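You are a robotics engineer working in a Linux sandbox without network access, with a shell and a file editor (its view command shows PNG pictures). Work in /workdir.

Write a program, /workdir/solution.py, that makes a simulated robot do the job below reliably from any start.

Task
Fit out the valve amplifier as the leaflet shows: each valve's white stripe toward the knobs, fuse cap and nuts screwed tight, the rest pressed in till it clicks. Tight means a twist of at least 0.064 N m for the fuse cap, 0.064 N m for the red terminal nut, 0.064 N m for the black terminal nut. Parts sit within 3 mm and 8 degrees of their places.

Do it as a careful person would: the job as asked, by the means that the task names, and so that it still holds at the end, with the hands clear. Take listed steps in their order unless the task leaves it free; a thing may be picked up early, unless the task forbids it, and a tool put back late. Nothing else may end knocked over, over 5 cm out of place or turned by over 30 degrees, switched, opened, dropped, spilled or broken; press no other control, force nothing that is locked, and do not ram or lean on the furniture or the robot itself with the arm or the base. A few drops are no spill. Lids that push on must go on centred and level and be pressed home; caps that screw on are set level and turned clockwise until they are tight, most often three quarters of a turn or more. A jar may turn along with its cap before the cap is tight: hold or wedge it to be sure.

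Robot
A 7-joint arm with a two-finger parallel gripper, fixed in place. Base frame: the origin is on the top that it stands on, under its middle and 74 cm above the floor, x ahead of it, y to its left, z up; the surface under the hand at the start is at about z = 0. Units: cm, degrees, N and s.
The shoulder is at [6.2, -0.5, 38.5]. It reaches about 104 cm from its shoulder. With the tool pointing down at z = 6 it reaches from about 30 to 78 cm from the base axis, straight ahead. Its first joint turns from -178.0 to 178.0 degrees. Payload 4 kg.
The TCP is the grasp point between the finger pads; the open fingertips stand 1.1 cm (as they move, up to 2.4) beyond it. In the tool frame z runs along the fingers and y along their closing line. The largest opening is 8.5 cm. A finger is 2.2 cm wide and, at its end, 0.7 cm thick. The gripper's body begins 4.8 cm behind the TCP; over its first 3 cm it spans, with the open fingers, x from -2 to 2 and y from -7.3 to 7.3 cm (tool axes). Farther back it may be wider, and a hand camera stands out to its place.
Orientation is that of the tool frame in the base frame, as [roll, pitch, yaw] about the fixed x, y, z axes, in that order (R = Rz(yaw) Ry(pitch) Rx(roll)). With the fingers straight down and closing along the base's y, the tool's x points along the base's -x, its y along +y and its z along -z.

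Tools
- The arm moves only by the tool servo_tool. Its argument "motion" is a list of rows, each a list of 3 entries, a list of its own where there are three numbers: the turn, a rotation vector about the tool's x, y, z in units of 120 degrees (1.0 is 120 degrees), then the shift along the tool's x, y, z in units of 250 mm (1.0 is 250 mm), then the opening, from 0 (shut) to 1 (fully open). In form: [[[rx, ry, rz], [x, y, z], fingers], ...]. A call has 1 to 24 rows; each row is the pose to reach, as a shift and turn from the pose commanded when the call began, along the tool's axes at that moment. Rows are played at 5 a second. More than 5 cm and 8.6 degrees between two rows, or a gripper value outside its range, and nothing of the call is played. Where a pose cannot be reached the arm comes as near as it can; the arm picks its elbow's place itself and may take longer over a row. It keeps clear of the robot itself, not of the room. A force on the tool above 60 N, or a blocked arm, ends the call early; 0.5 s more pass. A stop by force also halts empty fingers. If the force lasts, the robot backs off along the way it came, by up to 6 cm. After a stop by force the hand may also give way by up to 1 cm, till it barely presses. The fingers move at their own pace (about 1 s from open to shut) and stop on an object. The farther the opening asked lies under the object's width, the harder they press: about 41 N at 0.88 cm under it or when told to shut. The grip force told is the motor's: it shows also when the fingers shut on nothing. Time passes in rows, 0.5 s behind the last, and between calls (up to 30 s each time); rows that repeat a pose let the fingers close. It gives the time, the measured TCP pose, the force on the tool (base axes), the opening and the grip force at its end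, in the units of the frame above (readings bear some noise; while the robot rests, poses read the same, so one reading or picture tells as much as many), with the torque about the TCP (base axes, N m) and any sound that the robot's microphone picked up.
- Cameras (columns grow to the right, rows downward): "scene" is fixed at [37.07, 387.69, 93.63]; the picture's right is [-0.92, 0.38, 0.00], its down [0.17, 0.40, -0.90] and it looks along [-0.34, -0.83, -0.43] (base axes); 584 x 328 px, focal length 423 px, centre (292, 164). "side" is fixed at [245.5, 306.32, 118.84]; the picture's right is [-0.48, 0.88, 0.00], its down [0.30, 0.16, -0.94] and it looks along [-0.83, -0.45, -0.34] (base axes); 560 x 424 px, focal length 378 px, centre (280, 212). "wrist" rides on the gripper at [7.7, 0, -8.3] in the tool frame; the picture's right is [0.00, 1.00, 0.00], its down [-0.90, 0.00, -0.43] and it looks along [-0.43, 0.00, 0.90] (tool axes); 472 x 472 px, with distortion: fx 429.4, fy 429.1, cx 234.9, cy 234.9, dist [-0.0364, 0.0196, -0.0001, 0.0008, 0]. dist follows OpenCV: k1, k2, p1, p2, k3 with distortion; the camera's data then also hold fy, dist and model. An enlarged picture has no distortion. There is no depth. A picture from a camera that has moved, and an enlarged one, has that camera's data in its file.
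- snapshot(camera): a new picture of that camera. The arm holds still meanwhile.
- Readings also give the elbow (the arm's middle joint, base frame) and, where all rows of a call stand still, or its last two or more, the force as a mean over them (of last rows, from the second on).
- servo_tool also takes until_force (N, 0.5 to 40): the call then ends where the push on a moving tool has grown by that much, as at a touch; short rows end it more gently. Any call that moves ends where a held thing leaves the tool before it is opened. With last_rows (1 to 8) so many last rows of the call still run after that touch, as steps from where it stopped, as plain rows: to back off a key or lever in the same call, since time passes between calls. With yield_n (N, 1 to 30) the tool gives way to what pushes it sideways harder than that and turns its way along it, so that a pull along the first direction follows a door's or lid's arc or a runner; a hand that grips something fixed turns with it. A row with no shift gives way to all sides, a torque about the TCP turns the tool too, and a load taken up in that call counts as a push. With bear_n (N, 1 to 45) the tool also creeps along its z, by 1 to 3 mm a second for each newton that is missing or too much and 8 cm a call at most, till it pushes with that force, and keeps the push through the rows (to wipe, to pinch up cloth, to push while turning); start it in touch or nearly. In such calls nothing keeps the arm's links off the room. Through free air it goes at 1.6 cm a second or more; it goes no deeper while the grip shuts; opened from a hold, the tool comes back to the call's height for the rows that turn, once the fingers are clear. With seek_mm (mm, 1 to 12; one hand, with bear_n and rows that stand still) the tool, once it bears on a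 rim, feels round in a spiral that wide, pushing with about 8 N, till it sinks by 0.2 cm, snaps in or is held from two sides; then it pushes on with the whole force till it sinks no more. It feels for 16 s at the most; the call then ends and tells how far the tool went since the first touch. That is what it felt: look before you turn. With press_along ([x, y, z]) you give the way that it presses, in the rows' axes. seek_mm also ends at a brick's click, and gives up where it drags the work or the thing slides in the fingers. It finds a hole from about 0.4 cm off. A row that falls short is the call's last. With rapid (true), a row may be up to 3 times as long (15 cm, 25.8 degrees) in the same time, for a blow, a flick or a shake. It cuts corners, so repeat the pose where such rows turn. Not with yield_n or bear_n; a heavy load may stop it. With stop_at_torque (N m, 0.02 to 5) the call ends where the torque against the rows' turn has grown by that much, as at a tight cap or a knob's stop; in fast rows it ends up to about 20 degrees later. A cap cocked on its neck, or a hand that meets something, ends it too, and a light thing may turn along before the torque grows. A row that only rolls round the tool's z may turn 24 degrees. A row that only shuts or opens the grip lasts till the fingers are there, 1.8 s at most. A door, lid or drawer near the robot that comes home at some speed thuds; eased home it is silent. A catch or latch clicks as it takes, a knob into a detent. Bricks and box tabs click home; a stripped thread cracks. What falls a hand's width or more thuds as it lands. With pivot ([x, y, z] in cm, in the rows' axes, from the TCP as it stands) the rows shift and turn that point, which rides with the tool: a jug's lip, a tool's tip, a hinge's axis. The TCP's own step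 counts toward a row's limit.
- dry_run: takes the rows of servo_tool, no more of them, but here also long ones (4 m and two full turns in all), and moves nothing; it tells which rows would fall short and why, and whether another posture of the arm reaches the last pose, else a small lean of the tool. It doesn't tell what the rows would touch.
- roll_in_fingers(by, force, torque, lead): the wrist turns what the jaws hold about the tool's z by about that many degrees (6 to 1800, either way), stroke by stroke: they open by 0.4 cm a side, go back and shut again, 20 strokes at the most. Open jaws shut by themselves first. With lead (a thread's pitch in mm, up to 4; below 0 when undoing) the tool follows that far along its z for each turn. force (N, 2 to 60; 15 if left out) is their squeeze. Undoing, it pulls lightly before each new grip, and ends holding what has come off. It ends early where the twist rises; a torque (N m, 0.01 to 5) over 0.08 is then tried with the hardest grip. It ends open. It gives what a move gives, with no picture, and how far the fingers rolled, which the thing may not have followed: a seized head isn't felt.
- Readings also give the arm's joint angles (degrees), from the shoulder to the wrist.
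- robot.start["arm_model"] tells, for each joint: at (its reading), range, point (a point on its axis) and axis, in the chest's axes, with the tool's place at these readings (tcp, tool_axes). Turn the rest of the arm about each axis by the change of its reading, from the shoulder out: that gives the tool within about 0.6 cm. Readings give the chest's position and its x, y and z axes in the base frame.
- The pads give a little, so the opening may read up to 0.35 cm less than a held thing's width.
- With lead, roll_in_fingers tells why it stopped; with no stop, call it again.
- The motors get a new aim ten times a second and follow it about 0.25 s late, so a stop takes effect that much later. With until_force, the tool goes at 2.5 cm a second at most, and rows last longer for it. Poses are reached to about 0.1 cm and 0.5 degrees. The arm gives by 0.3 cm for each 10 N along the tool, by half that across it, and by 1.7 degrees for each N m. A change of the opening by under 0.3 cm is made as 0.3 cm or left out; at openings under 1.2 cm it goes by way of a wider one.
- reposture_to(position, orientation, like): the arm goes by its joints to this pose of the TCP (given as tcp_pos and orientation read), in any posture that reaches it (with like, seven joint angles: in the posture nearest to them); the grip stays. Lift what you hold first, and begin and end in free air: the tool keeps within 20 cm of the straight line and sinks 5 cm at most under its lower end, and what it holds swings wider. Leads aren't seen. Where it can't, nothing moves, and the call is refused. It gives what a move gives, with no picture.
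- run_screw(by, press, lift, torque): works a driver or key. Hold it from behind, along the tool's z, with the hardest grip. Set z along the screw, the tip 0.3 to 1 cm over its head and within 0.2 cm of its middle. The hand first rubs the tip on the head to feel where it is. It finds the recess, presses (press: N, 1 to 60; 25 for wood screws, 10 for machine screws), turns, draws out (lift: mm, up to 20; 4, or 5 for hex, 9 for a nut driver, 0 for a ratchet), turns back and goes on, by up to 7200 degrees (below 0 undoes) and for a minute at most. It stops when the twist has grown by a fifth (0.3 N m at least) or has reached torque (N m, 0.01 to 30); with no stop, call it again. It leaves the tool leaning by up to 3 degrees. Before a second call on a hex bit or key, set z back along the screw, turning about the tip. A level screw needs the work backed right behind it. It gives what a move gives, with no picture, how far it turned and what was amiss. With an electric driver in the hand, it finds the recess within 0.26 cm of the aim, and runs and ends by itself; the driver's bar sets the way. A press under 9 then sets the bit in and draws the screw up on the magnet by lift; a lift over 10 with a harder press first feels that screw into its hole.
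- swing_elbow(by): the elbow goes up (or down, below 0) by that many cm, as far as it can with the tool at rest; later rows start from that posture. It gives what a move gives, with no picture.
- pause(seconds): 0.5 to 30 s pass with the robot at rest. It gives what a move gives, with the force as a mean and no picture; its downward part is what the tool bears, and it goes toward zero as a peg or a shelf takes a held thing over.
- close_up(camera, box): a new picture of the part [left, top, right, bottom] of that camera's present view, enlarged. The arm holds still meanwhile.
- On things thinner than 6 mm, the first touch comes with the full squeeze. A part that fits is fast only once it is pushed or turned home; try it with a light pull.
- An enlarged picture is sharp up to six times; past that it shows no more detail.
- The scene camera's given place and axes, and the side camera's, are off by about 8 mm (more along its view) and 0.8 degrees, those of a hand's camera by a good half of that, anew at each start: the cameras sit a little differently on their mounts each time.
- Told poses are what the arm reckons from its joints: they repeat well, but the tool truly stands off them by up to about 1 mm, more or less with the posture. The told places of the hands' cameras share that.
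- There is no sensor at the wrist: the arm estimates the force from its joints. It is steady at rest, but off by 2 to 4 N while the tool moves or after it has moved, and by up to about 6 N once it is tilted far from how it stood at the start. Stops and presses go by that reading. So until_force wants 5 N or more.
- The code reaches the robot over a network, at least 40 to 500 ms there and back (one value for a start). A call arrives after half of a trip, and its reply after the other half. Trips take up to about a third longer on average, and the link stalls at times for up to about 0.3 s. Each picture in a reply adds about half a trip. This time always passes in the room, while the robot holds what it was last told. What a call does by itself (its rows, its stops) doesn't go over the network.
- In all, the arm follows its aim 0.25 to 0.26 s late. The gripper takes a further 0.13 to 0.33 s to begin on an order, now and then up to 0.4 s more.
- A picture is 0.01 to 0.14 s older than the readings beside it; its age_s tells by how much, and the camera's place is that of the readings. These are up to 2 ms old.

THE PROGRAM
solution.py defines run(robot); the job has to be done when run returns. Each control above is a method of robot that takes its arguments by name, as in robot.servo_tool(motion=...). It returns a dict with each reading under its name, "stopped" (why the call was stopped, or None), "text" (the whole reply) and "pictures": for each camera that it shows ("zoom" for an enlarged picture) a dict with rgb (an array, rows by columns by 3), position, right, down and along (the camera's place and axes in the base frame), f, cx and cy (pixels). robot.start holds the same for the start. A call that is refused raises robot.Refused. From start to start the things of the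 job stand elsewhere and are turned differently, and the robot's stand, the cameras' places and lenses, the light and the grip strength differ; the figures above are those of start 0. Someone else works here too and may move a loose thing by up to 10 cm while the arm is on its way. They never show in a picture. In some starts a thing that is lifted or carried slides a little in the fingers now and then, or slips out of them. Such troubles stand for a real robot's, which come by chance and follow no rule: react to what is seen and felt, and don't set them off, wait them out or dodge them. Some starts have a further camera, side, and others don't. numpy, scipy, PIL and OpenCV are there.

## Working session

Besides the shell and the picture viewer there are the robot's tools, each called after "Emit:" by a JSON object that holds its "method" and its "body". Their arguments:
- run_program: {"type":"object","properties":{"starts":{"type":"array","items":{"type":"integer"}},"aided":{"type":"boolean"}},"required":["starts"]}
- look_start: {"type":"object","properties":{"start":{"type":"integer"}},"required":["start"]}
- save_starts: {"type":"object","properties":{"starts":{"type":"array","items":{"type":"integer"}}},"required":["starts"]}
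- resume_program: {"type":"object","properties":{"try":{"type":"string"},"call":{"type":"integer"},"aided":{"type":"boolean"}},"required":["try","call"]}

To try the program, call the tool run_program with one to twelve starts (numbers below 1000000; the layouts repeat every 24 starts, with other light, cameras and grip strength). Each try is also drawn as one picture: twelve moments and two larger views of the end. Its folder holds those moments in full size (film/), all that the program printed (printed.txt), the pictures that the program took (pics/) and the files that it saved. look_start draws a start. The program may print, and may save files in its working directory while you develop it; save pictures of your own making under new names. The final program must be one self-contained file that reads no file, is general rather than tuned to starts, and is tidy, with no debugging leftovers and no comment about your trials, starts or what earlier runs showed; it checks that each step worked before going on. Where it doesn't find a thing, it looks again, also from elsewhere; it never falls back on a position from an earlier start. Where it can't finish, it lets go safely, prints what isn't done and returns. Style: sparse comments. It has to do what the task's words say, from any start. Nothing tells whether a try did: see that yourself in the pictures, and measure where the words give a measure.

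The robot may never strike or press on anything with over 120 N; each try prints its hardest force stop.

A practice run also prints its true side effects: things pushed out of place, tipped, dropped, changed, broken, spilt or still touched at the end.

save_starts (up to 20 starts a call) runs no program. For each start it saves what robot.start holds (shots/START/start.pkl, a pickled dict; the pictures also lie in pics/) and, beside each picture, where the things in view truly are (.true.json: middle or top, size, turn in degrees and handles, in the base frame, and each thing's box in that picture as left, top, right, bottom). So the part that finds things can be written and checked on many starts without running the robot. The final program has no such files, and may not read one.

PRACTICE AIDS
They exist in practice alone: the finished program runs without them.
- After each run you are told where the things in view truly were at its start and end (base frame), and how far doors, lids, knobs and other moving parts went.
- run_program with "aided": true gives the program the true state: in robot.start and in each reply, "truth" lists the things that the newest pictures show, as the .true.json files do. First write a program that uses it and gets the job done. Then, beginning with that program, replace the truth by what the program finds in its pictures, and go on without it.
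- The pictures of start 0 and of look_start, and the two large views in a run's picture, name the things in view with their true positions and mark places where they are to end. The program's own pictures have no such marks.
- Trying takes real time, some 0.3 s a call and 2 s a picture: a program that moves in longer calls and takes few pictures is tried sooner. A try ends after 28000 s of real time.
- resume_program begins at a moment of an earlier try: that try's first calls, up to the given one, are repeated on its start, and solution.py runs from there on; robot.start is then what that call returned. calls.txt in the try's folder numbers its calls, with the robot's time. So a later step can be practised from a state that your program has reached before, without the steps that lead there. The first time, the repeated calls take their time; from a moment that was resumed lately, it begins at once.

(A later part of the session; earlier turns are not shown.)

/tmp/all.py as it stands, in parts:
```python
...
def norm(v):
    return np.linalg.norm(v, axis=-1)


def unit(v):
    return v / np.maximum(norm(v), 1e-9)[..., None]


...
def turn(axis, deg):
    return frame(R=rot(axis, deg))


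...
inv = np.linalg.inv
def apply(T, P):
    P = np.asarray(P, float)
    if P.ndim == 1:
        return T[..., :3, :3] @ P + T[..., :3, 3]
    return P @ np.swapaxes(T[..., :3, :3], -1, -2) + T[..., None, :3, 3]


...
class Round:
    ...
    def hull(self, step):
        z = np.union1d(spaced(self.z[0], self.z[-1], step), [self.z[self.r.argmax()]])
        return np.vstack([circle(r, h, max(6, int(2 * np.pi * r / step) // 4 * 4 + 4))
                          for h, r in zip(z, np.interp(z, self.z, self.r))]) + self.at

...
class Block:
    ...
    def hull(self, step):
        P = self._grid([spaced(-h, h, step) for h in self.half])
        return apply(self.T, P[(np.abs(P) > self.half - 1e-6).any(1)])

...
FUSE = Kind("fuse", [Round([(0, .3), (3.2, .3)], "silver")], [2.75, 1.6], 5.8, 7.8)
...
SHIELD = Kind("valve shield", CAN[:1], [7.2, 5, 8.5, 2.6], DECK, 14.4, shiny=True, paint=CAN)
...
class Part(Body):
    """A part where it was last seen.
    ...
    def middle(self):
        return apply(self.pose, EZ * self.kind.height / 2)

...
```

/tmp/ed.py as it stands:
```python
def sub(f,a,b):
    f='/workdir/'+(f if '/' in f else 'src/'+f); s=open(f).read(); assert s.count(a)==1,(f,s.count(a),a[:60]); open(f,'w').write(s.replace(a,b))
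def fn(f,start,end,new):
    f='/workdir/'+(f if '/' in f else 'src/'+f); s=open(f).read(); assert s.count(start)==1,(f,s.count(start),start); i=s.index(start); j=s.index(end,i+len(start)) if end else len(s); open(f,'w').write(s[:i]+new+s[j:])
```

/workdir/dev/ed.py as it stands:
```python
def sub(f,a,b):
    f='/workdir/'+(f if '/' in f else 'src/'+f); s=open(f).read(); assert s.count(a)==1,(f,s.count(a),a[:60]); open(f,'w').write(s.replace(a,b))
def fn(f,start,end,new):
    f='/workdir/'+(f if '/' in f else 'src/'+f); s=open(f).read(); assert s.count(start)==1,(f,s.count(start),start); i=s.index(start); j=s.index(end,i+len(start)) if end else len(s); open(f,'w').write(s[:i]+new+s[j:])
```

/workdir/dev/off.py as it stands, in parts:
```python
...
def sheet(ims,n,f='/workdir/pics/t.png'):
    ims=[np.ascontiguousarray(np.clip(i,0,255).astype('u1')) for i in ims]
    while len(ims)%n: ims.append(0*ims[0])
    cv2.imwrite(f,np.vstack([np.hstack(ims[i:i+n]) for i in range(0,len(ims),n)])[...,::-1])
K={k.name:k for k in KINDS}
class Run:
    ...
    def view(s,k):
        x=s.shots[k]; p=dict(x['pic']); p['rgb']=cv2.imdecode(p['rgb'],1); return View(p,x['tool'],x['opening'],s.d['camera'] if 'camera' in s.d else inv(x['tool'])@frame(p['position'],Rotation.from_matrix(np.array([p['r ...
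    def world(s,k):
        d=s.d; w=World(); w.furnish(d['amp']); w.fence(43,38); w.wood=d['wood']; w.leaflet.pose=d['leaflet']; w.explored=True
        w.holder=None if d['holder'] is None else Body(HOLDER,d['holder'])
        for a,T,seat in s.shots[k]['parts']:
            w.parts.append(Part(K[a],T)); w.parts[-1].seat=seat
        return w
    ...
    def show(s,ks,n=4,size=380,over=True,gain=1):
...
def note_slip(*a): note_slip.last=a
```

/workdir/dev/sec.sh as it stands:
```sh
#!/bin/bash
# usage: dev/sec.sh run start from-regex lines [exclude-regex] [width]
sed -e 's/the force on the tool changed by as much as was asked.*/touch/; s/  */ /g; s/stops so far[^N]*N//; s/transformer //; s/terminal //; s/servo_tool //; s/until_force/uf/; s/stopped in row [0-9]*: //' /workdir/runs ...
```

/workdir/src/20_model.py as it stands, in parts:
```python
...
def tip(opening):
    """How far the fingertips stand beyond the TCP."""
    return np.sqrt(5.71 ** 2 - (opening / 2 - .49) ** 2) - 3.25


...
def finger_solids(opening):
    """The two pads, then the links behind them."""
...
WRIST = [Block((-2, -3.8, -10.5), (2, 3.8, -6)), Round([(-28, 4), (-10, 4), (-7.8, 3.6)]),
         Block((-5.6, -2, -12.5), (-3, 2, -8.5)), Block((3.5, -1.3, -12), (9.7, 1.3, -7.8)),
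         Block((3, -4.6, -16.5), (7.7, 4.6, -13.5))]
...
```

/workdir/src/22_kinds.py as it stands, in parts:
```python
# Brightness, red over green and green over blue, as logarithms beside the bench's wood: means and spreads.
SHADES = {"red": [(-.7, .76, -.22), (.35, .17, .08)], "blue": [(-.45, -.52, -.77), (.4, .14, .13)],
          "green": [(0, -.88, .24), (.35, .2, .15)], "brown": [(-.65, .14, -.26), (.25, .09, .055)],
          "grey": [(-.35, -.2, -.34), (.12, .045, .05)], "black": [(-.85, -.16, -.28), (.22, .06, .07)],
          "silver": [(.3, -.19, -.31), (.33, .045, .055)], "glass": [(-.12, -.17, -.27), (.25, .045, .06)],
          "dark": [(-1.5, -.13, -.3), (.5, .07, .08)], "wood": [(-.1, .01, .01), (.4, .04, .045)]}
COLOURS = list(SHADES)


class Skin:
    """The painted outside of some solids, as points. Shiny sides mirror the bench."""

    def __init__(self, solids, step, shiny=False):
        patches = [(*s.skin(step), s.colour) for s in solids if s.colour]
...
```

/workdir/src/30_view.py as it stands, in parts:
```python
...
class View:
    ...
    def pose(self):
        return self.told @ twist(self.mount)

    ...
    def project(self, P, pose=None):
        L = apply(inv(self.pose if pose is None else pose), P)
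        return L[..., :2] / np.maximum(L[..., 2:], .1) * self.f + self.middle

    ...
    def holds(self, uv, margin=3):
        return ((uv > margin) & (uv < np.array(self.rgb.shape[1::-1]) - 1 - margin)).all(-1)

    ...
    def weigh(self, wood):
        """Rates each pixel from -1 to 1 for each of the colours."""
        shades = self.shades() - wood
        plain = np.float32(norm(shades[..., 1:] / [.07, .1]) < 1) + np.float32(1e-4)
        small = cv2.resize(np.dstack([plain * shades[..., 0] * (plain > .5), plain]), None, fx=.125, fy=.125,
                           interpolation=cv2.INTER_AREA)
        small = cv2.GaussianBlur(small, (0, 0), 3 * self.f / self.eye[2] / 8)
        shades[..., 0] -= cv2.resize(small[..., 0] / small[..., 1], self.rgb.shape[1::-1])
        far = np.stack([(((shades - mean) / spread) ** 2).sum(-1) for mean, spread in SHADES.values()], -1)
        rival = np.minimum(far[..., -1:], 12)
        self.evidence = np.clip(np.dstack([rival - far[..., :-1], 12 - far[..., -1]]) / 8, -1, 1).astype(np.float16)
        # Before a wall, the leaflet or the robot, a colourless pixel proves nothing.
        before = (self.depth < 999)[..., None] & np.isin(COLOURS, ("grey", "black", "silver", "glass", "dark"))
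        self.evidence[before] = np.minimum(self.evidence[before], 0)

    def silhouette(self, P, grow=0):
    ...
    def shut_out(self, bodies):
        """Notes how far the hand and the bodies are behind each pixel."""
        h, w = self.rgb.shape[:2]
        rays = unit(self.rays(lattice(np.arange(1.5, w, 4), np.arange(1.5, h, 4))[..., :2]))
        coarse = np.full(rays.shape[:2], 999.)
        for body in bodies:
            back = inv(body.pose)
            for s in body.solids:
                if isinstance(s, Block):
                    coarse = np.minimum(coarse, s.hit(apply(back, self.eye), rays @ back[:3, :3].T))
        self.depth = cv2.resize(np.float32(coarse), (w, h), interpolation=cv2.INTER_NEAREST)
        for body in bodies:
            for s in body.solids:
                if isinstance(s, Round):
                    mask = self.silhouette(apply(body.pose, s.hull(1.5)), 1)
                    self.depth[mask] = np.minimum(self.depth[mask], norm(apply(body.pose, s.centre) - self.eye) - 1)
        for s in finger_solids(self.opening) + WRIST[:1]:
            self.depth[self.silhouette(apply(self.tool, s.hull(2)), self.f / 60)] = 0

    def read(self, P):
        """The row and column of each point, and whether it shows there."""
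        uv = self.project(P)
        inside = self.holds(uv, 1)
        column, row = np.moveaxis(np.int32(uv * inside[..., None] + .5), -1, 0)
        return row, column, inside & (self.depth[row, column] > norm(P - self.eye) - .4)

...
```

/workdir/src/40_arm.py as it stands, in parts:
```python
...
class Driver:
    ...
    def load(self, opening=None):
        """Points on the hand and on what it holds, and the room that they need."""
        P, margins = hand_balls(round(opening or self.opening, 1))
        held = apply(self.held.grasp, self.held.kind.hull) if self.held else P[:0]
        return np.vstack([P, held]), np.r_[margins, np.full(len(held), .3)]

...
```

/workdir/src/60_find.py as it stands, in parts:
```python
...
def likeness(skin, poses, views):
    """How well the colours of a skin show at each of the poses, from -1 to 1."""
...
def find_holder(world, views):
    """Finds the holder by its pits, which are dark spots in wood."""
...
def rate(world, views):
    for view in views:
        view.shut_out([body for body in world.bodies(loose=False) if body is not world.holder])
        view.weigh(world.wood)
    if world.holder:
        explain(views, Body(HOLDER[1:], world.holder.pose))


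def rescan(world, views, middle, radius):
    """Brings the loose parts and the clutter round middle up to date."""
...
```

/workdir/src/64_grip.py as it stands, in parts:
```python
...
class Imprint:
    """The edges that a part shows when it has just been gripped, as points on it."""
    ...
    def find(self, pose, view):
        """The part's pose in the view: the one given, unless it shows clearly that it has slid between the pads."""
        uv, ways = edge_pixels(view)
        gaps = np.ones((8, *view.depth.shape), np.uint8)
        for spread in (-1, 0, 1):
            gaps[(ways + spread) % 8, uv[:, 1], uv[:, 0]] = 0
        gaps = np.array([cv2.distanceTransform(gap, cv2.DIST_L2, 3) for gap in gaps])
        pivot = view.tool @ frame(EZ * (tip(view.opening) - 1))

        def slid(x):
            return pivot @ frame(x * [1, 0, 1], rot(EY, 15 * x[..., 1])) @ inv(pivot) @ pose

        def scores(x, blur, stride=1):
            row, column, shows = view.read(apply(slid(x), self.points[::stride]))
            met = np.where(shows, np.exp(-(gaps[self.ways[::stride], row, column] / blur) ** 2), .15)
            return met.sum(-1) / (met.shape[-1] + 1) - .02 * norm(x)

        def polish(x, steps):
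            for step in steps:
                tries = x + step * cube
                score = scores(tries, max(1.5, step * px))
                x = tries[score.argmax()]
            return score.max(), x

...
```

```bash
cd /workdir; grep -n -E "slipped|left the|thud|SLID|leaves" runs/028_start*/log.txt | sed 's/runs.028_start//; s/log.txt://; s/  */ /g' | cut -c1-210 | head -30; cat dev/shade.py dev/tdet.py
```

```text
24/10:[248 c86 p31] inhand SLID [-0.02 0. 0.57] 0.5 0.3 346 err [-0.08 0.09 0.61] tilt 0.2 0 yaw 45.4 -135.0
24/18:[274 c98 p34] inhand SLID [-0.01 -0.38 0.56] 0.45 0.32 346 err [-0.09 0.04 0.54] tilt 0.4 0 yaw 45.1 -135.0
24/74:[506 c240 p59] inhand SLID [0.15 0. 0.09] 0.75 0.35 386 err [-0.03 0.02 0.08] tilt 0.3 0 yaw -165.1 25.0
24/107:[648 c336 p76] inhand SLID [0.03 0.3 0.35] 0.63 0.25 302 err [0. 0.01 0.21] tilt 0.3 0 yaw 15.0 -150.0
24/127:[690 c372 p84] inhand SLID [ 0.63 -31.05 1.45] 0.58 0.31 54 err [-0.01 0. 0.01] tilt 0.0 0 yaw -135.0 -137.0
29/10:[249 c83 p31] inhand SLID [-0.03 0.22 0.3 ] 0.65 0.49 292 err [ 0.01 -0.12 -0.02] tilt 0.1 0 yaw -90.0 -90.0
29/56:[436 c191 p51] inhand SLID [0.2 0.38 0.1 ] 0.67 0.25 388 err [0.01 0.02 0.01] tilt 0.2 0 yaw -89.9 84.0
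29/84:[534 c262 p63] inhand SLID [-0.19 -9.3 -0.55] 0.48 0.34 354 err [ 0.05 -0.04 -0.01] tilt 0.3 0 yaw -75.2 98.0
29/136:[676 c370 p84] inhand SLID [-0.38 1.42 0.47] 0.5 0.34 313 err [-0.03 0.09 0.01] tilt 0.1 0 yaw 134.9 -168.0
31/55:[417 c183 p50] inhand SLID [-0.18 0. -0.08] 0.57 0.19 391 err [ 0.06 -0.02 -0.15] tilt 0.2 0 yaw -149.8 41.0
31/108:[637 c330 p74] inhand SLID [ 1.77 -26.03 1.96] 0.63 0.25 51 err [ 0.12 -0.11 -0.01] tilt 0.1 0 yaw -135.1 -135.0
31/144:[883 c482 p129] inhand SLID [ 1.25 -24.68 2.24] 0.3 0.14 355 err [0.03 0.02 0.01] tilt 0.1 0 yaw 75.0 -128.0
31/146:[895 c486 p130] inhand SLID [-1.84 0.22 2.37] 0.27 0.08 355 err [-0.55 1.8 -1.54] tilt 0.0 25 yaw 149.8 -51.0
31/153:[919 c502 p132] TROUBLE the fuse cap slipped out
33/44:[350 c141 p45] inhand SLID [0.11 0.38 0.09] 0.74 0.6 355 err [ 0.15 0.04 -0.06] tilt 89.5 89 yaw 161.3 -25.0
33/53:[409 c176 p50] inhand SLID [0.14 0.22 0.1 ] 0.69 0.28 385 err [-0.02 0.04 0.01] tilt 0.2 0 yaw -165.2 7.0
33/296:[1725 c849 p136] inhand SLID [-0.23 -0.52 -0.01] 0.47 0.26 350 err [-0.07 0.07 0.18] tilt 0.1 1 yaw 125.8 20.0
35/300:[1787 c952 p154] inhand SLID [-0.22 -0.07 0. ] 0.55 0.32 343 err [ 0.02 -0.03 0.19] tilt 0.3 1 yaw 161.8 -35.0
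37/99:[570 c282 p69] inhand SLID [ 1.52 -28.05 1.2 ] 0.79 0.46 41 err [-0.05 0.12 0.08] tilt 0.7 1 yaw -75.3 -72.0
38/10:[236 c75 p30] servo_tool {} [17.99, -35.88, 18.45] F [2.2, -1.3, 1.2] w 4.45 stopped in row 5: the held thing left the tool; the commanded pose is now the measured one
38/11:[236 c75 p30] TROUBLE the transformer cover slipped out
38/20:[277 c97 p35] inhand SLID [-0.12 1.58 0.58] 0.31 0.18 352 err [-0.02 0. 0.38] tilt 0.2 0 yaw -134.7 45.0
38/91:[580 c268 p67] inhand SLID [0.09 0.07 0.16] 0.61 0.27 383 err [-0.1 0.01 0.06] tilt 0.1 0 yaw -165.0 15.0
38/147:[876 c416 p87] reposture_to {} [2.17, -22.34, 15.61] F [1.5, -1.2, -0.9] w 0.65 heard: thud stopped: the held thing left the tool; the commanded pose is now the measured one
38/148:[876 c416 p87] TROUBLE the red terminal nut slipped out
exec(open('/workdir/dev/off.py').read())
TP=pickle.load(open('/workdir/dev/truepose.pkl','rb')); S={}
for r in glob.glob('/workdir/runs/023_*')+glob.glob('/workdir/runs/028_*'):
    if not os.path.exists(r+'/data.pkl'): continue
    R=Run(os.path.basename(r)+''); R.dir=r; R.d=pickle.load(open(r+'/data.pkl','rb')); R.shots=R.d['shots']; n=int(r.split('start')[1])%24; w=R.world(0); parts=[Part(K[a],T) for a,T in TP[n]]
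    for k in range(26):
        v=R.view(k); v.shut_out(w.bodies(False)); sh=v.shades()-w.wood
        plain=np.float32(norm(sh[...,1:]/[.07,.1])<1)+np.float32(1e-4)
        sm=cv2.GaussianBlur(cv2.resize(np.dstack([plain*sh[...,0]*(plain>.5),plain]),None,fx=.125,fy=.125,interpolation=cv2.INTER_AREA),(0,0),3*v.f/v.eye[2]/8)
        sh[...,0]-=cv2.resize(sm[...,0]/sm[...,1],(472,472))
        P=apply(w.amp.pose,lattice(np.arange(-16,16.1,1.3),np.arange(-9,9.1,1.3),DECK).reshape(-1,3)); P=P[Body(CHASSIS[1:],w.amp.pose).distance(P)>.6]
        r_,c_,s_=v.read(P); S.setdefault(('deck','deck','top'),[]).append(sh[r_[s_],c_[s_]])
        for p in parts:
            sk=p.kind.skin; W=apply(p.pose,sk.points); N=sk.normals@p.pose[:3,:3].T; r_,c_,s_=v.read(W); s_&=(N*unit(v.eye-W)).sum(1)>.55
            if not s_.any(): continue
            s_[s_]=~hidden(W[s_],v.eye,[q for q in parts if q is not p and norm(q.middle-p.middle)<15])
            for c in set(sk.paint):
                for nm,m in (('top',N[:,2]>.6),('side',N[:,2]<=.6)):
                    m=m&s_&(sk.paint==c); S.setdefault((COLOURS[c],p.kind.name.split()[-1],nm),[]).append(sh[r_[m],c_[m]])
S={k:np.vstack(v) for k,v in S.items()}; pickle.dump(S,open('/tmp/S.pkl','wb'))
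for k in sorted(S):
    if len(S[k])>200: q=np.percentile(S[k],[10,50,90],axis=0); print(*k,len(S[k]),*q.T)
exec(open('/workdir/dev/off.py').read())
K={k.name:k for k in KINDS}
def setup(n):
    d=load(n); w=World(); w.furnish(d['amp']); V=d['views'][8:]; A=d['views'][:3]+V
    w.wood=wood_shade(A,w)
    for v in A: v.shut_out([STAND,w.amp]); v.weigh(w.wood)
    find_fixtures(w,A); rescan(w,A,np.zeros(3),200)
    for v in A: v.weigh(w.wood)
    find_holder(w,A)
    return d,w
if __name__=='__main__':
  for n in map(int,sys.argv[1:]):
    t0=time.time(); d,w=setup(n); pickle.dump((w,),open(f'/tmp/w{n}.pkl','wb'))
    parts=list(w.parts); o=[]; lo=[]; fx=[]
    for t in d['truth']:
        if t['name'] in K and t['name']!='fuse':
            c=[p for p in parts if p.kind.name==t['name'] and norm(p.middle-t['centre'])<1.2 and abs(p.tilt-t['tilt'])<15]
            if c: parts.remove(c[0]); lo.append((round(float(c[0].score),2),t['name'][:9]))
            else: o.append(('MISS',t['name'],t['centre'],t['tilt']))
        for nm,b in(('leaflet',w.leaflet),('valve holder',w.holder)):
            if t['name']==nm: fx+=[(b.pose[:2,3]-t['centre'][:2]).round(1),round(heading(b.pose[:3,0])-t['yaw'])] if b else [None]
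    print(n,round(time.time()-t0),[round(float(s.centre[i]-10),1) for i,s in enumerate(w.walls.solids[:2])],*fx,sorted(lo)[:1],o,[(p.kind.name,p.middle.round().tolist(),round(p.tilt),round(float(p.score),2)) for p in parts],flush=True)
```

```bash
cd /workdir; export OMP_NUM_THREADS=1 OPENBLAS_NUM_THREADS=1; cat > /tmp/a.py <<'E'
exec(open('/workdir/dev/off.py').read())
r=Run('028_start38'); r.show([87,88,89,90,91,92],3,420,False)
E
python3 /tmp/a.py
```

```text
(no output)
```

View /workdir/pics/t.png

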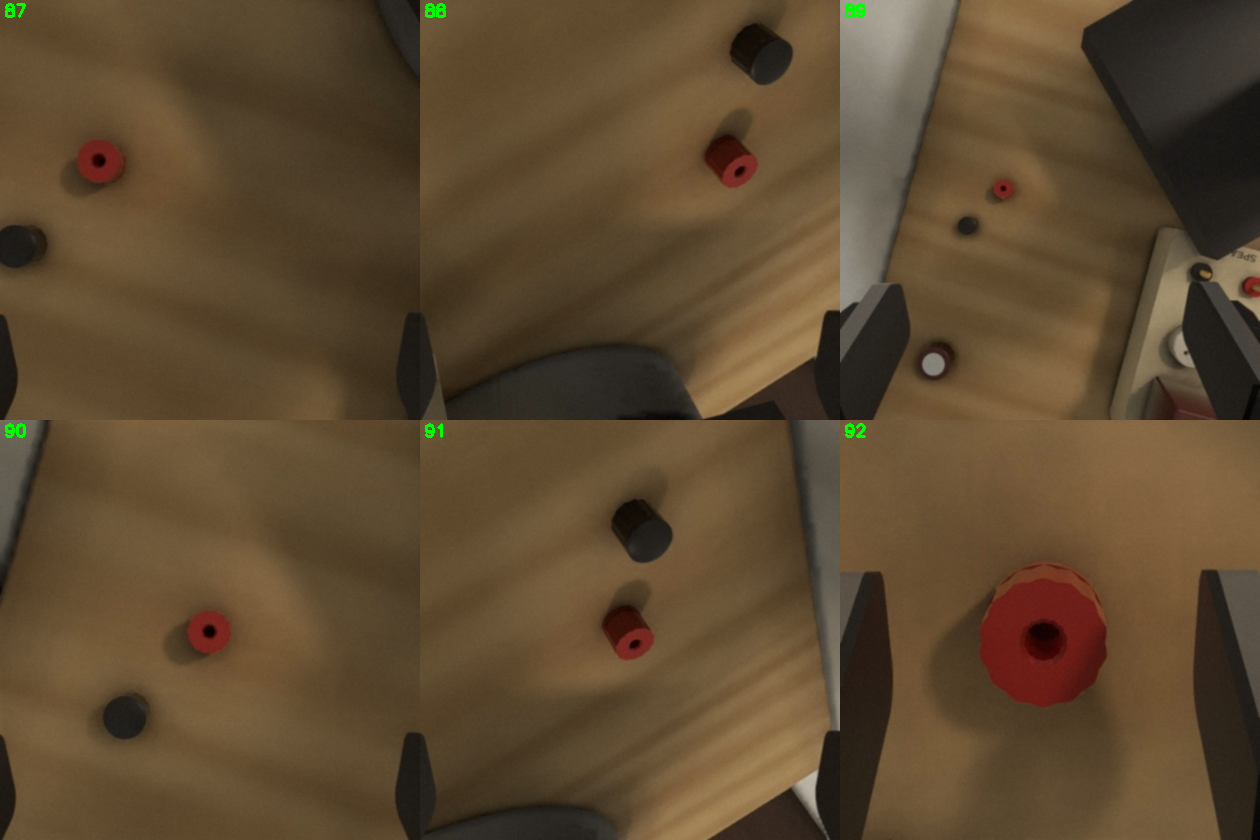

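```bash
cd /workdir; export OMP_NUM_THREADS=1 OPENBLAS_NUM_THREADS=1
ls /tmp/S.pkl && python3 - <<'E'
import pickle,numpy as np
np.set_printoptions(precision=2,suppress=True)
S=pickle.load(open('/tmp/S.pkl','rb'))
for k in sorted(S):
    if len(S[k])>200 and k[0] in('grey','black','brown','red','green','blue','deck'): q=np.percentile(S[k],[5,50,95],axis=0); print(*k,len(S[k]),*q.T)
E
dev/sec.sh 028 31 'c45[0-9] ' 42 'press |stripe|amp shift' 140
```

```text
/tmp/S.pkl
black nut side 443 [-1.62 -1.32 -0.66] [-0.16 -0.01  0.14] [-0.31 -0.09  0.17]
black nut top 1556 [-0.88 -0.73 -0.44] [-0.24 -0.17 -0.06] [-0.36 -0.3  -0.12]
blue capacitor side 1670 [-0.81 -0.24  0.52] [-0.59 -0.2   0.02] [-0.86 -0.37  0.01]
blue capacitor top 4784 [-0.61 -0.21  0.12] [-0.62 -0.4   0.01] [-0.87 -0.73  0.01]
blue valve side 406 [-0.94 -0.52  0.31] [-0.61 -0.47 -0.21] [-0.82 -0.72 -0.41]
blue valve top 861 [-0.63 -0.39  0.02] [-0.64 -0.54 -0.19] [-0.82 -0.75 -0.32]
brown cover side 1917 [-1.47 -1.04 -0.56] [0.11 0.35 0.48] [-0.29 -0.1   0.13]
brown cover top 4193 [-0.68 -0.54 -0.33] [0.09 0.21 0.28] [-0.33 -0.29 -0.24]
brown knob side 709 [-1.69 -1.32 -0.74] [0.07 0.32 0.45] [-0.22 -0.02  0.21]
brown knob top 2017 [-0.83 -0.61  0.  ] [-0.1   0.12  0.26] [-0.33 -0.25 -0.12]
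brown valve side 476 [-1.51 -1.06 -0.18] [-0.1   0.15  0.27] [-0.26 -0.04  0.18]
brown valve top 1659 [-1.08 -0.76 -0.14] [-0.08  0.05  0.14] [-0.3  -0.23 -0.09]
deck deck top 24732 [0.21 0.51 0.94] [-0.14 -0.12 -0.1 ] [-0.18 -0.15 -0.13]
green lens side 373 [-0.66 -0.3   0.02] [-0.95 -0.72 -0.14] [-0.09  0.39  0.51]
green lens top 2588 [-0.26  0.    0.23] [-1.05 -0.82 -0.31] [0.03 0.24 0.34]
grey cap side 542 [-1.44 -0.96 -0.6 ] [-0.2  -0.11  0.  ] [-0.35 -0.26 -0.04]
grey cap top 1723 [-0.49 -0.37 -0.15] [-0.25 -0.2  -0.1 ] [-0.38 -0.34 -0.19]
red nut side 391 [-1.54 -1.22 -0.6 ] [0.37 0.81 0.97] [-0.21 -0.    0.22]
red nut top 2040 [-0.78 -0.65 -0.36] [0.38 0.7  0.84] [-0.31 -0.25 -0.1 ]
red valve side 763 [-1.29 -0.87 -0.18] [0.04 0.74 0.94] [-0.26 -0.14  0.05]
red valve top 2451 [-0.97 -0.71 -0.21] [0.31 0.76 0.9 ] [-0.28 -0.22 -0.11]
```

```bash
cd /workdir; export OMP_NUM_THREADS=1 OPENBLAS_NUM_THREADS=1; cat > /tmp/e.py <<'E'
exec(open('/workdir/dev/ed.py').read())
fn('22_kinds.py','# Brightness, red over','COLOURS =','''# Brightness, red over green and green over blue, as logarithms beside the bench's wood:
# means and spreads, in full light and then, where that differs, on an upright side.
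SHADES = {"red": [((-.7, .76, -.22), (.35, .17, .08)), ((-1.2, .8, -.03), (.3, .14, .11))],
          "blue": [((-.45, -.52, -.77), (.4, .14, .13))],
          "green": [((0, -.88, .24), (.35, .2, .15))],
          "brown": [((-.65, .14, -.26), (.25, .09, .055)), ((-1.15, .32, -.06), (.3, .08, .11))],
          "grey": [((-.35, -.2, -.34), (.13, .045, .05)), ((-.96, -.12, -.26), (.22, .045, .06))],
          "black": [((-.85, -.16, -.28), (.22, .06, .07)), ((-1.35, -.03, -.12), (.2, .07, .1))],
          "silver": [((.3, -.19, -.31), (.33, .045, .055))],
          "glass": [((-.12, -.17, -.27), (.25, .045, .06))],
          "dark": [((-1.5, -.13, -.3), (.5, .07, .08))],
          "wood": [((-.1, .01, .01), (.4, .04, .045))]}
''')
sub('30_view.py','''far = np.stack([(((shades - mean) / spread) ** 2).sum(-1) for mean, spread in SHADES.values()], -1)''',
'''far = np.stack([np.min([(((shades - mean) / spread) ** 2).sum(-1) for mean, spread in np.float32(lights)], 0)
                        for lights in SHADES.values()], -1)''')
E
python3 /tmp/e.py; (python3 dev/tdet.py 0 1 2 3 4 5 6 7 8 9 > /tmp/o1 2>&1 & python3 dev/tdet.py 10 11 12 13 14 15 16 17 18 19 > /tmp/o2 2>&1; wait); cat /tmp/o1 /tmp/o2 | sed 's/np.float64//g; s/terminal //g' | cut -c1-230
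```

```text
0 15 [43.0, 38.0] [0.2 0.1] 0 [0. 0.] 0 [(0.63, 'large val')] [] [('small valve', [72.0, 19.0, 4.0], 0, 0.47), ('fuse', [47.0, 6.0, 2.0], 0, 1.0)]
1 14 [43.0, 38.0] [-0.  -0.1] 0 [ 0. -0.] 0 [(0.83, 'large val')] [] [('medium valve', [41.0, 69.0, 5.0], 0, 0.56), ('fuse', [34.0, 42.0, 2.0], 0, 1.0)]
2 14 [43.5, 38.5] [0.2 0. ] 0 [ 0.2 -0.1] 0 [(0.78, 'large val')] [] [('fuse', [51.0, 2.0, 2.0], 0, 1.0)]
3 13 [43.0, 38.0] [ 0.1 -0.1] 0 [ 0.2 -0.1] 0 [(0.76, 'transform')] [('MISS', 'fuse cap', [-0.6, -36.5, 1.2], 0)] [('small valve', [1.0, -36.0, 4.0], 0, 0.42), ('fuse', [47.0, 5.0, 2.0], 0, 1.0)]
4 13 [43.0, 38.0] [-0.1 -0.4] 0 [-0. -0.] 0 [(0.8, 'capacitor')] [] [('fuse', [34.0, 37.0, 2.0], 0, 1.0)]
5 14 [43.0, 38.0] [-0.  -0.3] 0 [-0. -0.] 0 [(0.78, 'lamp lens')] [] [('medium valve', [41.0, 64.0, 5.0], 0, 0.46), ('fuse', [34.0, 37.0, 2.0], 0, 1.0)]
6 14 [43.0, 38.0] [-0.1 -0. ] 0 [-0.1 -0. ] 0 [(0.79, 'large val')] [] [('fuse', [51.0, 2.0, 2.0], 0, 1.0)]
7 14 [43.0, 38.0] [0.1 0.1] 0 [-0. -0.] 0 [(0.81, 'large val')] [('MISS', 'fuse cap', [28.9, -50.7, 1.2], 0)] [('small valve', [75.0, 15.0, 4.0], 0, 0.48), ('small valve', [29.0, -50.0, 4.0], 0, 0.48), ('fuse', [50.0, 2.0, 2.0], 0
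8 13 [43.0, 38.0] [ 0.  -0.3] 0 [-0.  0.] 0 [(0.8, 'small kno')] [] [('fuse', [34.0, 37.0, 2.0], 0, 1.0)]
9 15 [43.0, 38.5] [0.2 0.1] 0 [0.1 0.1] 0 [(0.55, 'capacitor')] [] [('fuse', [51.0, 2.0, 2.0], 0, 1.0)]
10 14 [43.0, 38.0] [ 0.1 -0.1] 0 [0.  0.1] 0 [(0.79, 'large val')] [] [('large valve', [-17.0, -19.0, 2.0], 86, 0.65), ('medium valve', [35.0, 69.0, 5.0], 0, 0.48), ('fuse', [29.0, 42.0, 2.0], 0, 1.0)]
11 14 [43.0, 38.0] [ 0.  -0.1] 0 [-0.   0.2] 0 [(0.73, 'black ter')] [] [('medium valve', [40.0, 69.0, 5.0], 0, 0.49), ('fuse', [34.0, 42.0, 2.0], 0, 1.0)]
12 15 [43.0, 38.0] [0.1 0.1] 0 [-0.  0.] 0 [(0.77, 'black ter')] [('MISS', 'large knob', [4.1, -40.1, 0.9], 0)] [('small valve', [5.0, -40.0, 4.0], 0, 0.39), ('fuse', [51.0, 2.0, 2.0], 0, 1.0)]
13 13 [43.0, 38.0] [-0.1 -0.2] 0 [-0.2 -0.1] 0 [(0.75, 'large val')] [] [('small valve', [39.0, 69.0, 4.0], 0, 0.45), ('medium valve', [55.0, 77.0, 5.0], 0, 0.34), ('medium valve', [59.0, 77.0, 5.0], 0, 0.32), ('fuse', [34.0, 42.0
14 13 [43.0, 38.0] [0.2 0.1] 0 [-0.  0.] 0 [(0.74, 'medium va')] [('MISS', 'valve shield', [42.3, 18.8, 4.9], 0)] [('small valve', [71.0, 19.0, 4.0], 0, 0.47), ('fuse', [45.0, 9.0, 2.0], 0, 1.0)]
15 13 [43.0, 38.0] [0.3 0.2] 0 [0.1 0. ] 0 [(0.6, 'fuse cap')] [] [('fuse', [51.0, 2.0, 2.0], 0, 1.0)]
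16 13 [43.0, 38.0] [0.  0.1] 0 [-0.  0.] 0 [(0.62, 'small val')] [] [('fuse', [43.0, 2.0, 2.0], 0, 1.0)]
17 14 [43.0, 38.5] [0.1 0.1] 0 [0. 0.] 0 [-57.9 -57.9] 0 [(0.32, 'large kno')] [('MISS', 'fuse cap', [24.5, -45.2, 1.2], 0)] [('small valve', [25.0, -45.0, 4.0], 0, 0.56), ('small valve', [2.0, -35.0, 4.0], 0, 0.43), ('fuse', [48.
18 13 [43.0, 38.5] [ 0.2 -0.2] 0 [0.2 0. ] 0 [(0.59, 'capacitor')] [] [('fuse', [36.0, 39.0, 2.0], 0, 1.0)]
19 14 [43.0, 38.0] [0.2 0.1] 0 [-0. -0.] 0 [(0.74, 'large val')] [] [('black nut', [8.0, -21.0, 1.0], 0, 0.48), ('fuse', [54.0, 6.0, 2.0], 0, 1.0)]
```

```bash
cd /workdir; export OMP_NUM_THREADS=1 OPENBLAS_NUM_THREADS=1; cat > dev/tdet.py <<'E'
exec(open('/workdir/dev/off.py').read())
TP=pickle.load(open('/workdir/dev/truepose.pkl','rb'))
if os.environ.get('OLD'):
    for k in SHADES: SHADES[k]=SHADES[k][:1]
for r in sys.argv[1:]:
    R=Run(r); n=int(r.split('start')[1])%24; w=R.world(0); w.parts=[]; w.holder=None
    N=next(i for i,s in enumerate(R.shots) if s['parts']); V=[R.view(k) for k in [0,1,2,*range(8,N)]]
    rate(w,V); find_holder(w,V); rescan(w,V,np.zeros(3),200); parts=[p for p in w.parts if p.kind is not FUSE]; o=[]; lo=[]
    for a,T in TP[n]:
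        t=Part(K[a],T)
        if a=='fuse': continue
        c=[p for p in parts if p.kind is t.kind and norm(p.middle-t.middle)<1.2 and abs(min(p.tilt,180-p.tilt)-min(t.tilt,180-t.tilt))<15]
        if c: parts.remove(c[0]); lo.append((round(float(c[0].score),2),a[:9]))
        else: o.append(('MISS',a,t.middle.round().tolist()))
    print(r[4:],sorted(lo)[:1],o,[(p.kind.name,apply(inv(w.amp.pose),p.middle).round().tolist(),round(p.tilt),round(float(p.score),2)) for p in parts],flush=True)
E
L="023_start0 023_start1 023_start2 023_start4 023_start6 023_start7 028_start29 028_start31 028_start33 028_start35 028_start37 028_start38"; (python3 dev/tdet.py $L > /tmp/o1 2>&1 & OLD=1 python3 dev/tdet.py $L > /tmp/o2 2>&1; wait); cat /tmp/o1 /tmp/o2 | sed 's/np.float64//g; s/terminal //g' | cut -c1-200
```

```text
start0 [(0.71, 'fuse cap')] [] []
start1 [(0.66, 'black ter')] [] []
start2 [(0.42, 'large val')] [] []
start4 [(0.72, 'black ter')] [('MISS', 'large valve', [52.0, 59.0, 2.0])] [('valve shield', [-47.0, 19.0, 2.0], 90, 0.74)]
start6 [(0.74, 'small kno')] [] []
start7 [(0.8, 'small val')] [('MISS', 'fuse cap', [29.0, -51.0, 1.0])] [('black nut', [30.0, 26.0, 1.0], 0, 0.84)]
start29 [(0.46, 'large val')] [] []
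start31 [(0.79, 'black ter')] [('MISS', 'fuse cap', [29.0, -51.0, 1.0])] [('black nut', [30.0, 26.0, 1.0], 0, 0.84)]
start33 [(0.63, 'capacitor')] [] []
start35 [(0.72, 'valve shi')] [] []
start37 [(0.6, 'large val')] [] []
start38 [(0.66, 'small val')] [('MISS', 'valve shield', [42.0, 19.0, 5.0])] []
start0 [(0.38, 'black ter')] [('MISS', 'fuse cap', [3.0, -25.0, 1.0])] [('black nut', [30.0, -6.0, 1.0], 0, 0.58)]
start1 [(0.32, 'black ter')] [('MISS', 'fuse cap', [19.0, -15.0, 1.0])] [('black nut', [34.0, -12.0, 1.0], 0, 0.82)]
start2 [(0.37, 'large val')] [] []
start4 [(0.61, 'black ter')] [('MISS', 'fuse cap', [30.0, -13.0, 1.0]), ('MISS', 'large valve', [52.0, 59.0, 2.0])] [('valve shield', [-47.0, 19.0, 2.0], 90, 0.74), ('black nut', [27.0, -1.0, 1.0], 0,
start6 [(0.46, 'black ter')] [('MISS', 'fuse cap', [17.0, -48.0, 1.0])] [('black nut', [36.0, 15.0, 1.0], 0, 0.63)]
start7 [(0.48, 'large kno')] [('MISS', 'fuse cap', [29.0, -51.0, 1.0])] [('black nut', [30.0, 26.0, 1.0], 0, 0.82)]
start29 [(0.37, 'large val')] [('MISS', 'fuse cap', [38.0, -21.0, 1.0])] [('black nut', [35.0, 7.0, 1.0], 0, 0.72)]
start31 [(0.54, 'large kno')] [('MISS', 'fuse cap', [29.0, -51.0, 1.0])] [('black nut', [30.0, 25.0, 1.0], 0, 0.76)]
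start33 [(0.44, 'black ter')] [('MISS', 'large valve', [20.0, 11.0, 2.0]), ('MISS', 'fuse cap', [-1.0, -26.0, 1.0])] [('medium valve', [-6.0, -22.0, 5.0], 0, 0.7), ('black nut', [34.0, -13.0, 1.0], 0,
start35 [(0.66, 'black ter')] [('MISS', 'fuse cap', [31.0, -22.0, 1.0])] [('black nut', [40.0, 0.0, 1.0], 0, 0.78)]
start37 [(0.51, 'large val')] [('MISS', 'fuse cap', [26.0, -3.0, 1.0]), ('MISS', 'large valve', [51.0, 51.0, 2.0])] [('valve shield', [-33.0, 21.0, 2.0], 90, 0.53), ('black nut', [22.0, -5.0, 1.0], 0,
start38 [(0.49, 'black ter')] [('MISS', 'valve shield', [42.0, 19.0, 5.0]), ('MISS', 'fuse cap', [3.0, -39.0, 1.0])] [('black nut', [39.0, 4.0, 1.0], 0, 0.7)]
```

```bash
cd /workdir; export OMP_NUM_THREADS=1 OPENBLAS_NUM_THREADS=1; cat > /tmp/a.py <<'E'
exec(open('/workdir/dev/off.py').read())
TP=pickle.load(open('/workdir/dev/truepose.pkl','rb'))
R=Run('028_start38'); w=R.world(0); w.parts=[]; w.holder=None
N=next(i for i,s in enumerate(R.shots) if s['parts']); ks=[0,1,2,*range(8,N)]; V=[R.view(k) for k in ks]; rate(w,V)
t=[Part(K[a],T) for a,T in TP[14] if a=='valve shield' and abs(T[0,3]-42)<2][0]
print(apply(inv(w.amp.pose),t.middle),t.tilt,likeness(SHIELD.skin,t.pose[None],V)); ims=[]
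for k,v in zip(ks,V):
    uv=v.project(t.middle)
    if v.holds(uv,20):
        print(k,likeness(SHIELD.skin,t.pose[None],[v]),end=''); ims.append(cv2.resize(cv2.getRectSubPix(v.rgb,(170,170),tuple(uv)),(255,255)))
sheet(ims,5)
E
python3 /tmp/a.py
```

```text
[-29.24  -9.33   4.88] 0.0 [0.27]
0 [0.25]14 [0.14]15 [-0.01]16 [0.15]21 [0.14]22 [0.16]23 [0.23]
```

View /workdir/pics/t.png

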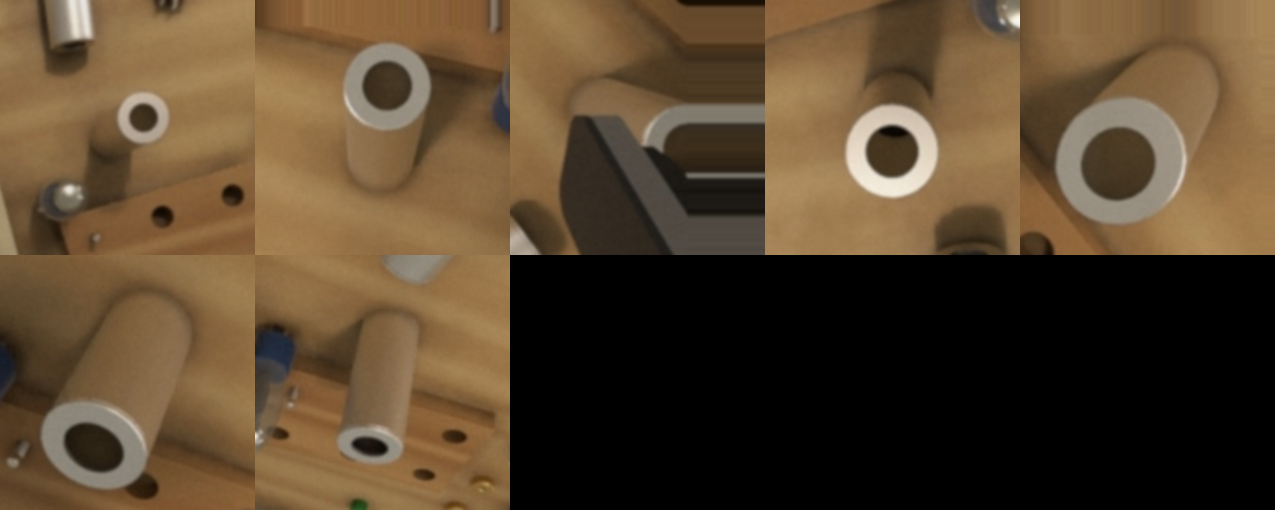

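```bash
cd /workdir; export OMP_NUM_THREADS=1 OPENBLAS_NUM_THREADS=1; cat > /tmp/e.py <<'E'
exec(open('/workdir/dev/ed.py').read())
sub('22_kinds.py','''"dark": [((-1.5, -.13, -.3), (.5, .07, .08))],''','''"dark": [((-1.5, -.13, -.3), (.5, .07, .08)), ((-1.1, -.02, -.03), (.35, .06, .09))],''')
sub('30_view.py','''        for s in finger_solids(self.opening) + WRIST[:1]:
            self.depth[self.silhouette(apply(self.tool, s.hull(2)), self.f / 60)] = 0''','''        for s in finger_solids(self.opening) + WRIST[:1]:
            self.depth[self.silhouette(apply(self.tool, s.hull(2)), self.f / 80)] = 0''')
fn('64_grip.py','        def scores(x, blur','        def polish','''        def scores(x, blur, stride=1):
            row, column, shows = view.read(apply(slid(x), self.points[::stride]))
            met = np.where(shows, np.exp(-(gaps[self.ways[::stride], row, column] / blur) ** 2), .15)
            # Things slide down, and seldom turn.
            odd = norm(x - np.maximum(x @ down, 0)[..., None] * down)
            return met.sum(-1) / (met.shape[-1] + 60 / stride) - .02 * norm(x) - .06 * odd

''')
sub('64_grip.py','''        def slid(x):''','''        down = unit(view.tool[2, :3] * [-1, 0, -1])

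        def slid(x):''')
sub('64_grip.py','''EZ * (tip(view.opening) - 1))

        down''','''EZ * (tip(view.opening) - 1))
        down''')
E
python3 /tmp/e.py; cat > dev/timp.py <<'E'
exec(open('/workdir/dev/off.py').read())
for r in sys.argv[1:]:
    R=Run(r); ref=None; o=[]
    def tc(k,p):
        T=[t for t in R.shots[k]['truth'] or [] if t['name']==p.kind.name]
        return apply(inv(R.shots[k]['tool']),min(T,key=lambda t:norm(p.middle-t['centre']))['centre']) if T else np.full(3,np.nan)
    last=None
    for k,s in enumerate(R.shots):
        if not s['held']: ref=None; continue
        v=R.view(k)
        if ref is None or ref[0]!=s['held'][0]:
            p=Part(K[s['held'][0]],s['tool']@s['held'][1]); ref=(s['held'][0],s['held'][1],Imprint(p,v),tc(k,p)); continue
        if v.f<500 and k and R.shots[k-1]['held'] and norm(R.shots[k-1]['tool'][:3,3]-s['tool'][:3,3])<.01: continue
        p=Part(K[ref[0]],s['tool']@ref[1]); got=Part(p.kind,ref[2].find(p.pose,v)); x,b,st=note_slip.last
        est=apply(inv(s['tool']),got.middle)-apply(inv(s['tool']),p.middle); tr=tc(k,p)-ref[3]
        if norm(est)>.01 or norm(tr)>.25 or b<.3: print(r[-2:],k,ref[0][-8:],'est',est,'true',tr,'x',x,'%.2f %.2f'%(b,st),len(ref[2].points))
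        else: o.append(b-st)
    print(r,len(o),'max gain %.2f'%max(o,default=0))
E
(python3 dev/timp.py 028_start24 028_start29 028_start31 028_start37 028_start38 > /tmp/o1 2>&1 & python3 dev/timp.py 028_start33 028_start35 > /tmp/o2 2>&1; wait); cat /tmp/o1 /tmp/o2 | sed 's/  */ /g' | cut -c1-150
```

```text
24 30 er cover est [-0.02 0. 0.57] true [ 0.12 -0.01 0.65] x [-0.02 0. 0.57] 0.40 0.25 370
24 31 er cover est [-0.06 -0. 0.61] true [ 0.02 -0.03 0.58] x [-0.06 0.01 0.61] 0.41 0.27 370
24 33 er cover est [-0.04 -0. 1.11] true [ 0.07 -0.06 1.15] x [-0.03 -0.03 1.11] 0.37 0.22 370
24 34 er cover est [-0.12 -0. 1.21] true [ 0.01 -0.02 1.18] x [-0.11 -0.03 1.22] 0.28 0.15 370
24 58 apacitor est [0.14 0. 0.09] true [0.12 0.02 0.02] x [0.14 0. 0.09] 0.62 0.30 325
24 75 apacitor est [ 0.02 -0. 0.35] true [-0.03 0.06 0.32] x [0.02 0.01 0.35] 0.52 0.20 313
24 76 apacitor est [ 0.05 -0. 0.37] true [0.03 0.05 0.37] x [0.04 0.01 0.38] 0.57 0.20 313
24 83 fuse est [0. 0. 0.] true [-0.03 0.02 0.03] x [ 0.07 0.04 -0.14] 0.27 0.28 131
24 84 fuse est [0. 0. 0.] true [-0.08 0.07 0.02] x [-0.04 -0.01 0.04] 0.25 0.25 131
028_start24 5 max gain 0.06
29 30 er cover est [-0.01 -0. 0.27] true [-0.01 -0.09 0.05] x [-0.01 0.01 0.27] 0.52 0.37 309
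29 31 er cover est [0. 0. 0.17] true [-0.05 -0.13 0.03] x [0. 0. 0.17] 0.55 0.41 309
29 50 apacitor est [0.23 0. 0.09] true [ 0.05 -0.05 0.08] x [0.22 0.03 0.09] 0.56 0.20 397
29 64 apacitor est [-0.2 0. -0.03] true [-0.07 0.02 -0.06] x [-0.21 0.03 -0.03] 0.55 0.31 377
29 76 fuse est [0. 0. 0.] true [-0.01 -0.04 0.01] x [0. 0. 0.] 0.27 0.27 144
29 98 inal nut est [0. 0. 0.] true [-0.06 0.05 -0. ] x [-0.04 -0.01 -0.02] 0.16 0.15 312
29 105 amp lens est [0. 0. 0.] true [-0.01 0.12 0.04] x [-0.06 -0.13 -0.12] 0.11 0.10 371
028_start29 10 max gain 0.10
31 49 apacitor est [-0.17 -0. -0.07] true [0.1 0.16 0.04] x [-0.17 0.02 -0.07] 0.46 0.17 339
31 73 fuse est [0. 0. 0.] true [-0.07 -0.02 0.02] x [-0.01 -0.01 0.01] 0.26 0.26 131
31 74 fuse est [0. 0. 0.] true [-0.12 0.02 0.03] x [-0.24 0.06 0.12] 0.27 0.28 131
31 128 fuse cap est [0. 0. 0.] true [ 0. -0.02 0.08] x [ 0.06 -0.08 0.07] 0.15 0.14 394
31 129 fuse cap est [0. 0. 0.] true [-0.01 0.04 0.06] x [-0.18 -0.01 0.12] 0.10 0.10 394
31 130 fuse cap est [0. 0. 0.] true [-0.01 0. 0.05] x [-0.19 0.01 0.3 ] 0.10 0.10 394
028_start31 6 max gain 0.02
37 68 fuse est [0. 0. 0.] true [ 0.01 -0. 0.08] x [-0.03 0. 0.07] 0.25 0.26 114
028_start37 7 max gain 0.11
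38 34 er cover est [0. 0. 0.] true [-0.07 0.07 0.46] x [-0.12 0.09 0.57] 0.25 0.13 358
38 35 er cover est [0. 0. 0.] true [-0.03 0.1 0.48] x [-0.12 0.06 0.62] 0.26 0.16 358
38 66 apacitor est [0.09 0. 0.15] true [0.08 0.03 0.09] x [0.09 0.01 0.15] 0.52 0.28 336
38 112 inal nut est [0. 0. 0.] true [-0.09 -0.07 -0.02] x [ 0.05 -0.09 -0.11] 0.26 0.24 340
028_start38 13 max gain 0.03
33 49 apacitor est [0.14 0. 0.1 ] true [-0.02 0.06 -0.07] x [0.14 0.01 0.1 ] 0.58 0.23 324
33 87 inal nut est [0. 0. 0.] true [-0.04 -0.04 -0. ] x [0.06 0. 0.01] 0.26 0.27 362
33 94 inal nut est [0. 0. 0.] true [ 0.01 0.08 -0.02] x [-0.01 0. 0.06] 0.29 0.30 287
33 108 rge knob est [0. 0. 0.] true [ 0.04 -0.07 -0.01] x [-0.08 -0.08 0.21] 0.14 0.13 351
33 135 ll valve est [-0.24 0. -0.02] true [-0.02 0.08 -0.02] x [-0.24 -0.04 -0. ] 0.44 0.23 356
33 148 e shield est [0. 0. 0.] true [-0.09 -0.11 0.08] x [0.12 0.14 0.1 ] 0.28 0.24 324
33 167 um valve est [0. 0. 0.] true [-0.01 -0.02 -0.07] x [-0.15 -0.01 -0.03] 0.17 0.15 360
33 195 ge valve est [0. 0. 0.] true [-0.1 0.03 0.03] x [ 0.04 0. -0.01] 0.19 0.18 346
028_start33 19 max gain 0.11
35 104 fuse cap est [0. 0. 0.] true [ 0.07 -0.03 0.04] x [-0.34 0.37 0.54] 0.24 0.22 375
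35 146 ll valve est [0. 0. 0.] true [-0.04 -0.01 0.05] x [-0.3 -0.1 0.14] 0.26 0.22 351
35 153 ll valve est [-0.22 0. -0.01] true [-0. 0.02 0.08] x [-0.22 -0.01 0. ] 0.43 0.25 341
028_start35 14 max gain 0.04
```

```bash
cd /workdir; export OMP_NUM_THREADS=1 OPENBLAS_NUM_THREADS=1; cat > /tmp/a.py <<'E'
exec(open('/workdir/dev/off.py').read())
ims=[]
for r,a,b in (('028_start29',49,50),('028_start33',134,135),('028_start38',33,34),('028_start29',97,98)):
    R=Run(r); A,B=R.view(a),R.view(b); print(A.f,B.f,A.middle,B.middle,A.opening,B.opening)
    ims.append(np.vstack([cv2.resize(x,(330,330)) for x in(A.rgb*1.3,B.rgb*1.3,np.dstack([A.rgb[...,2],B.rgb[...,2],B.rgb[...,2]])*1.6)]))
sheet(ims,4)
E
python3 /tmp/a.py
```

```text
525.7 525.7 [237.7 177.1] [237.7 177.1] 3.48 3.48
471.4 471.4 [235.1 207.4] [235.1 207.4] 2.71 2.71
578.3 578.3 [235.1 147.8] [235.1 147.8] 5.6 5.6
913.4 913.4 [238.6  70.8] [238.6  70.8] 1.88 1.88
```

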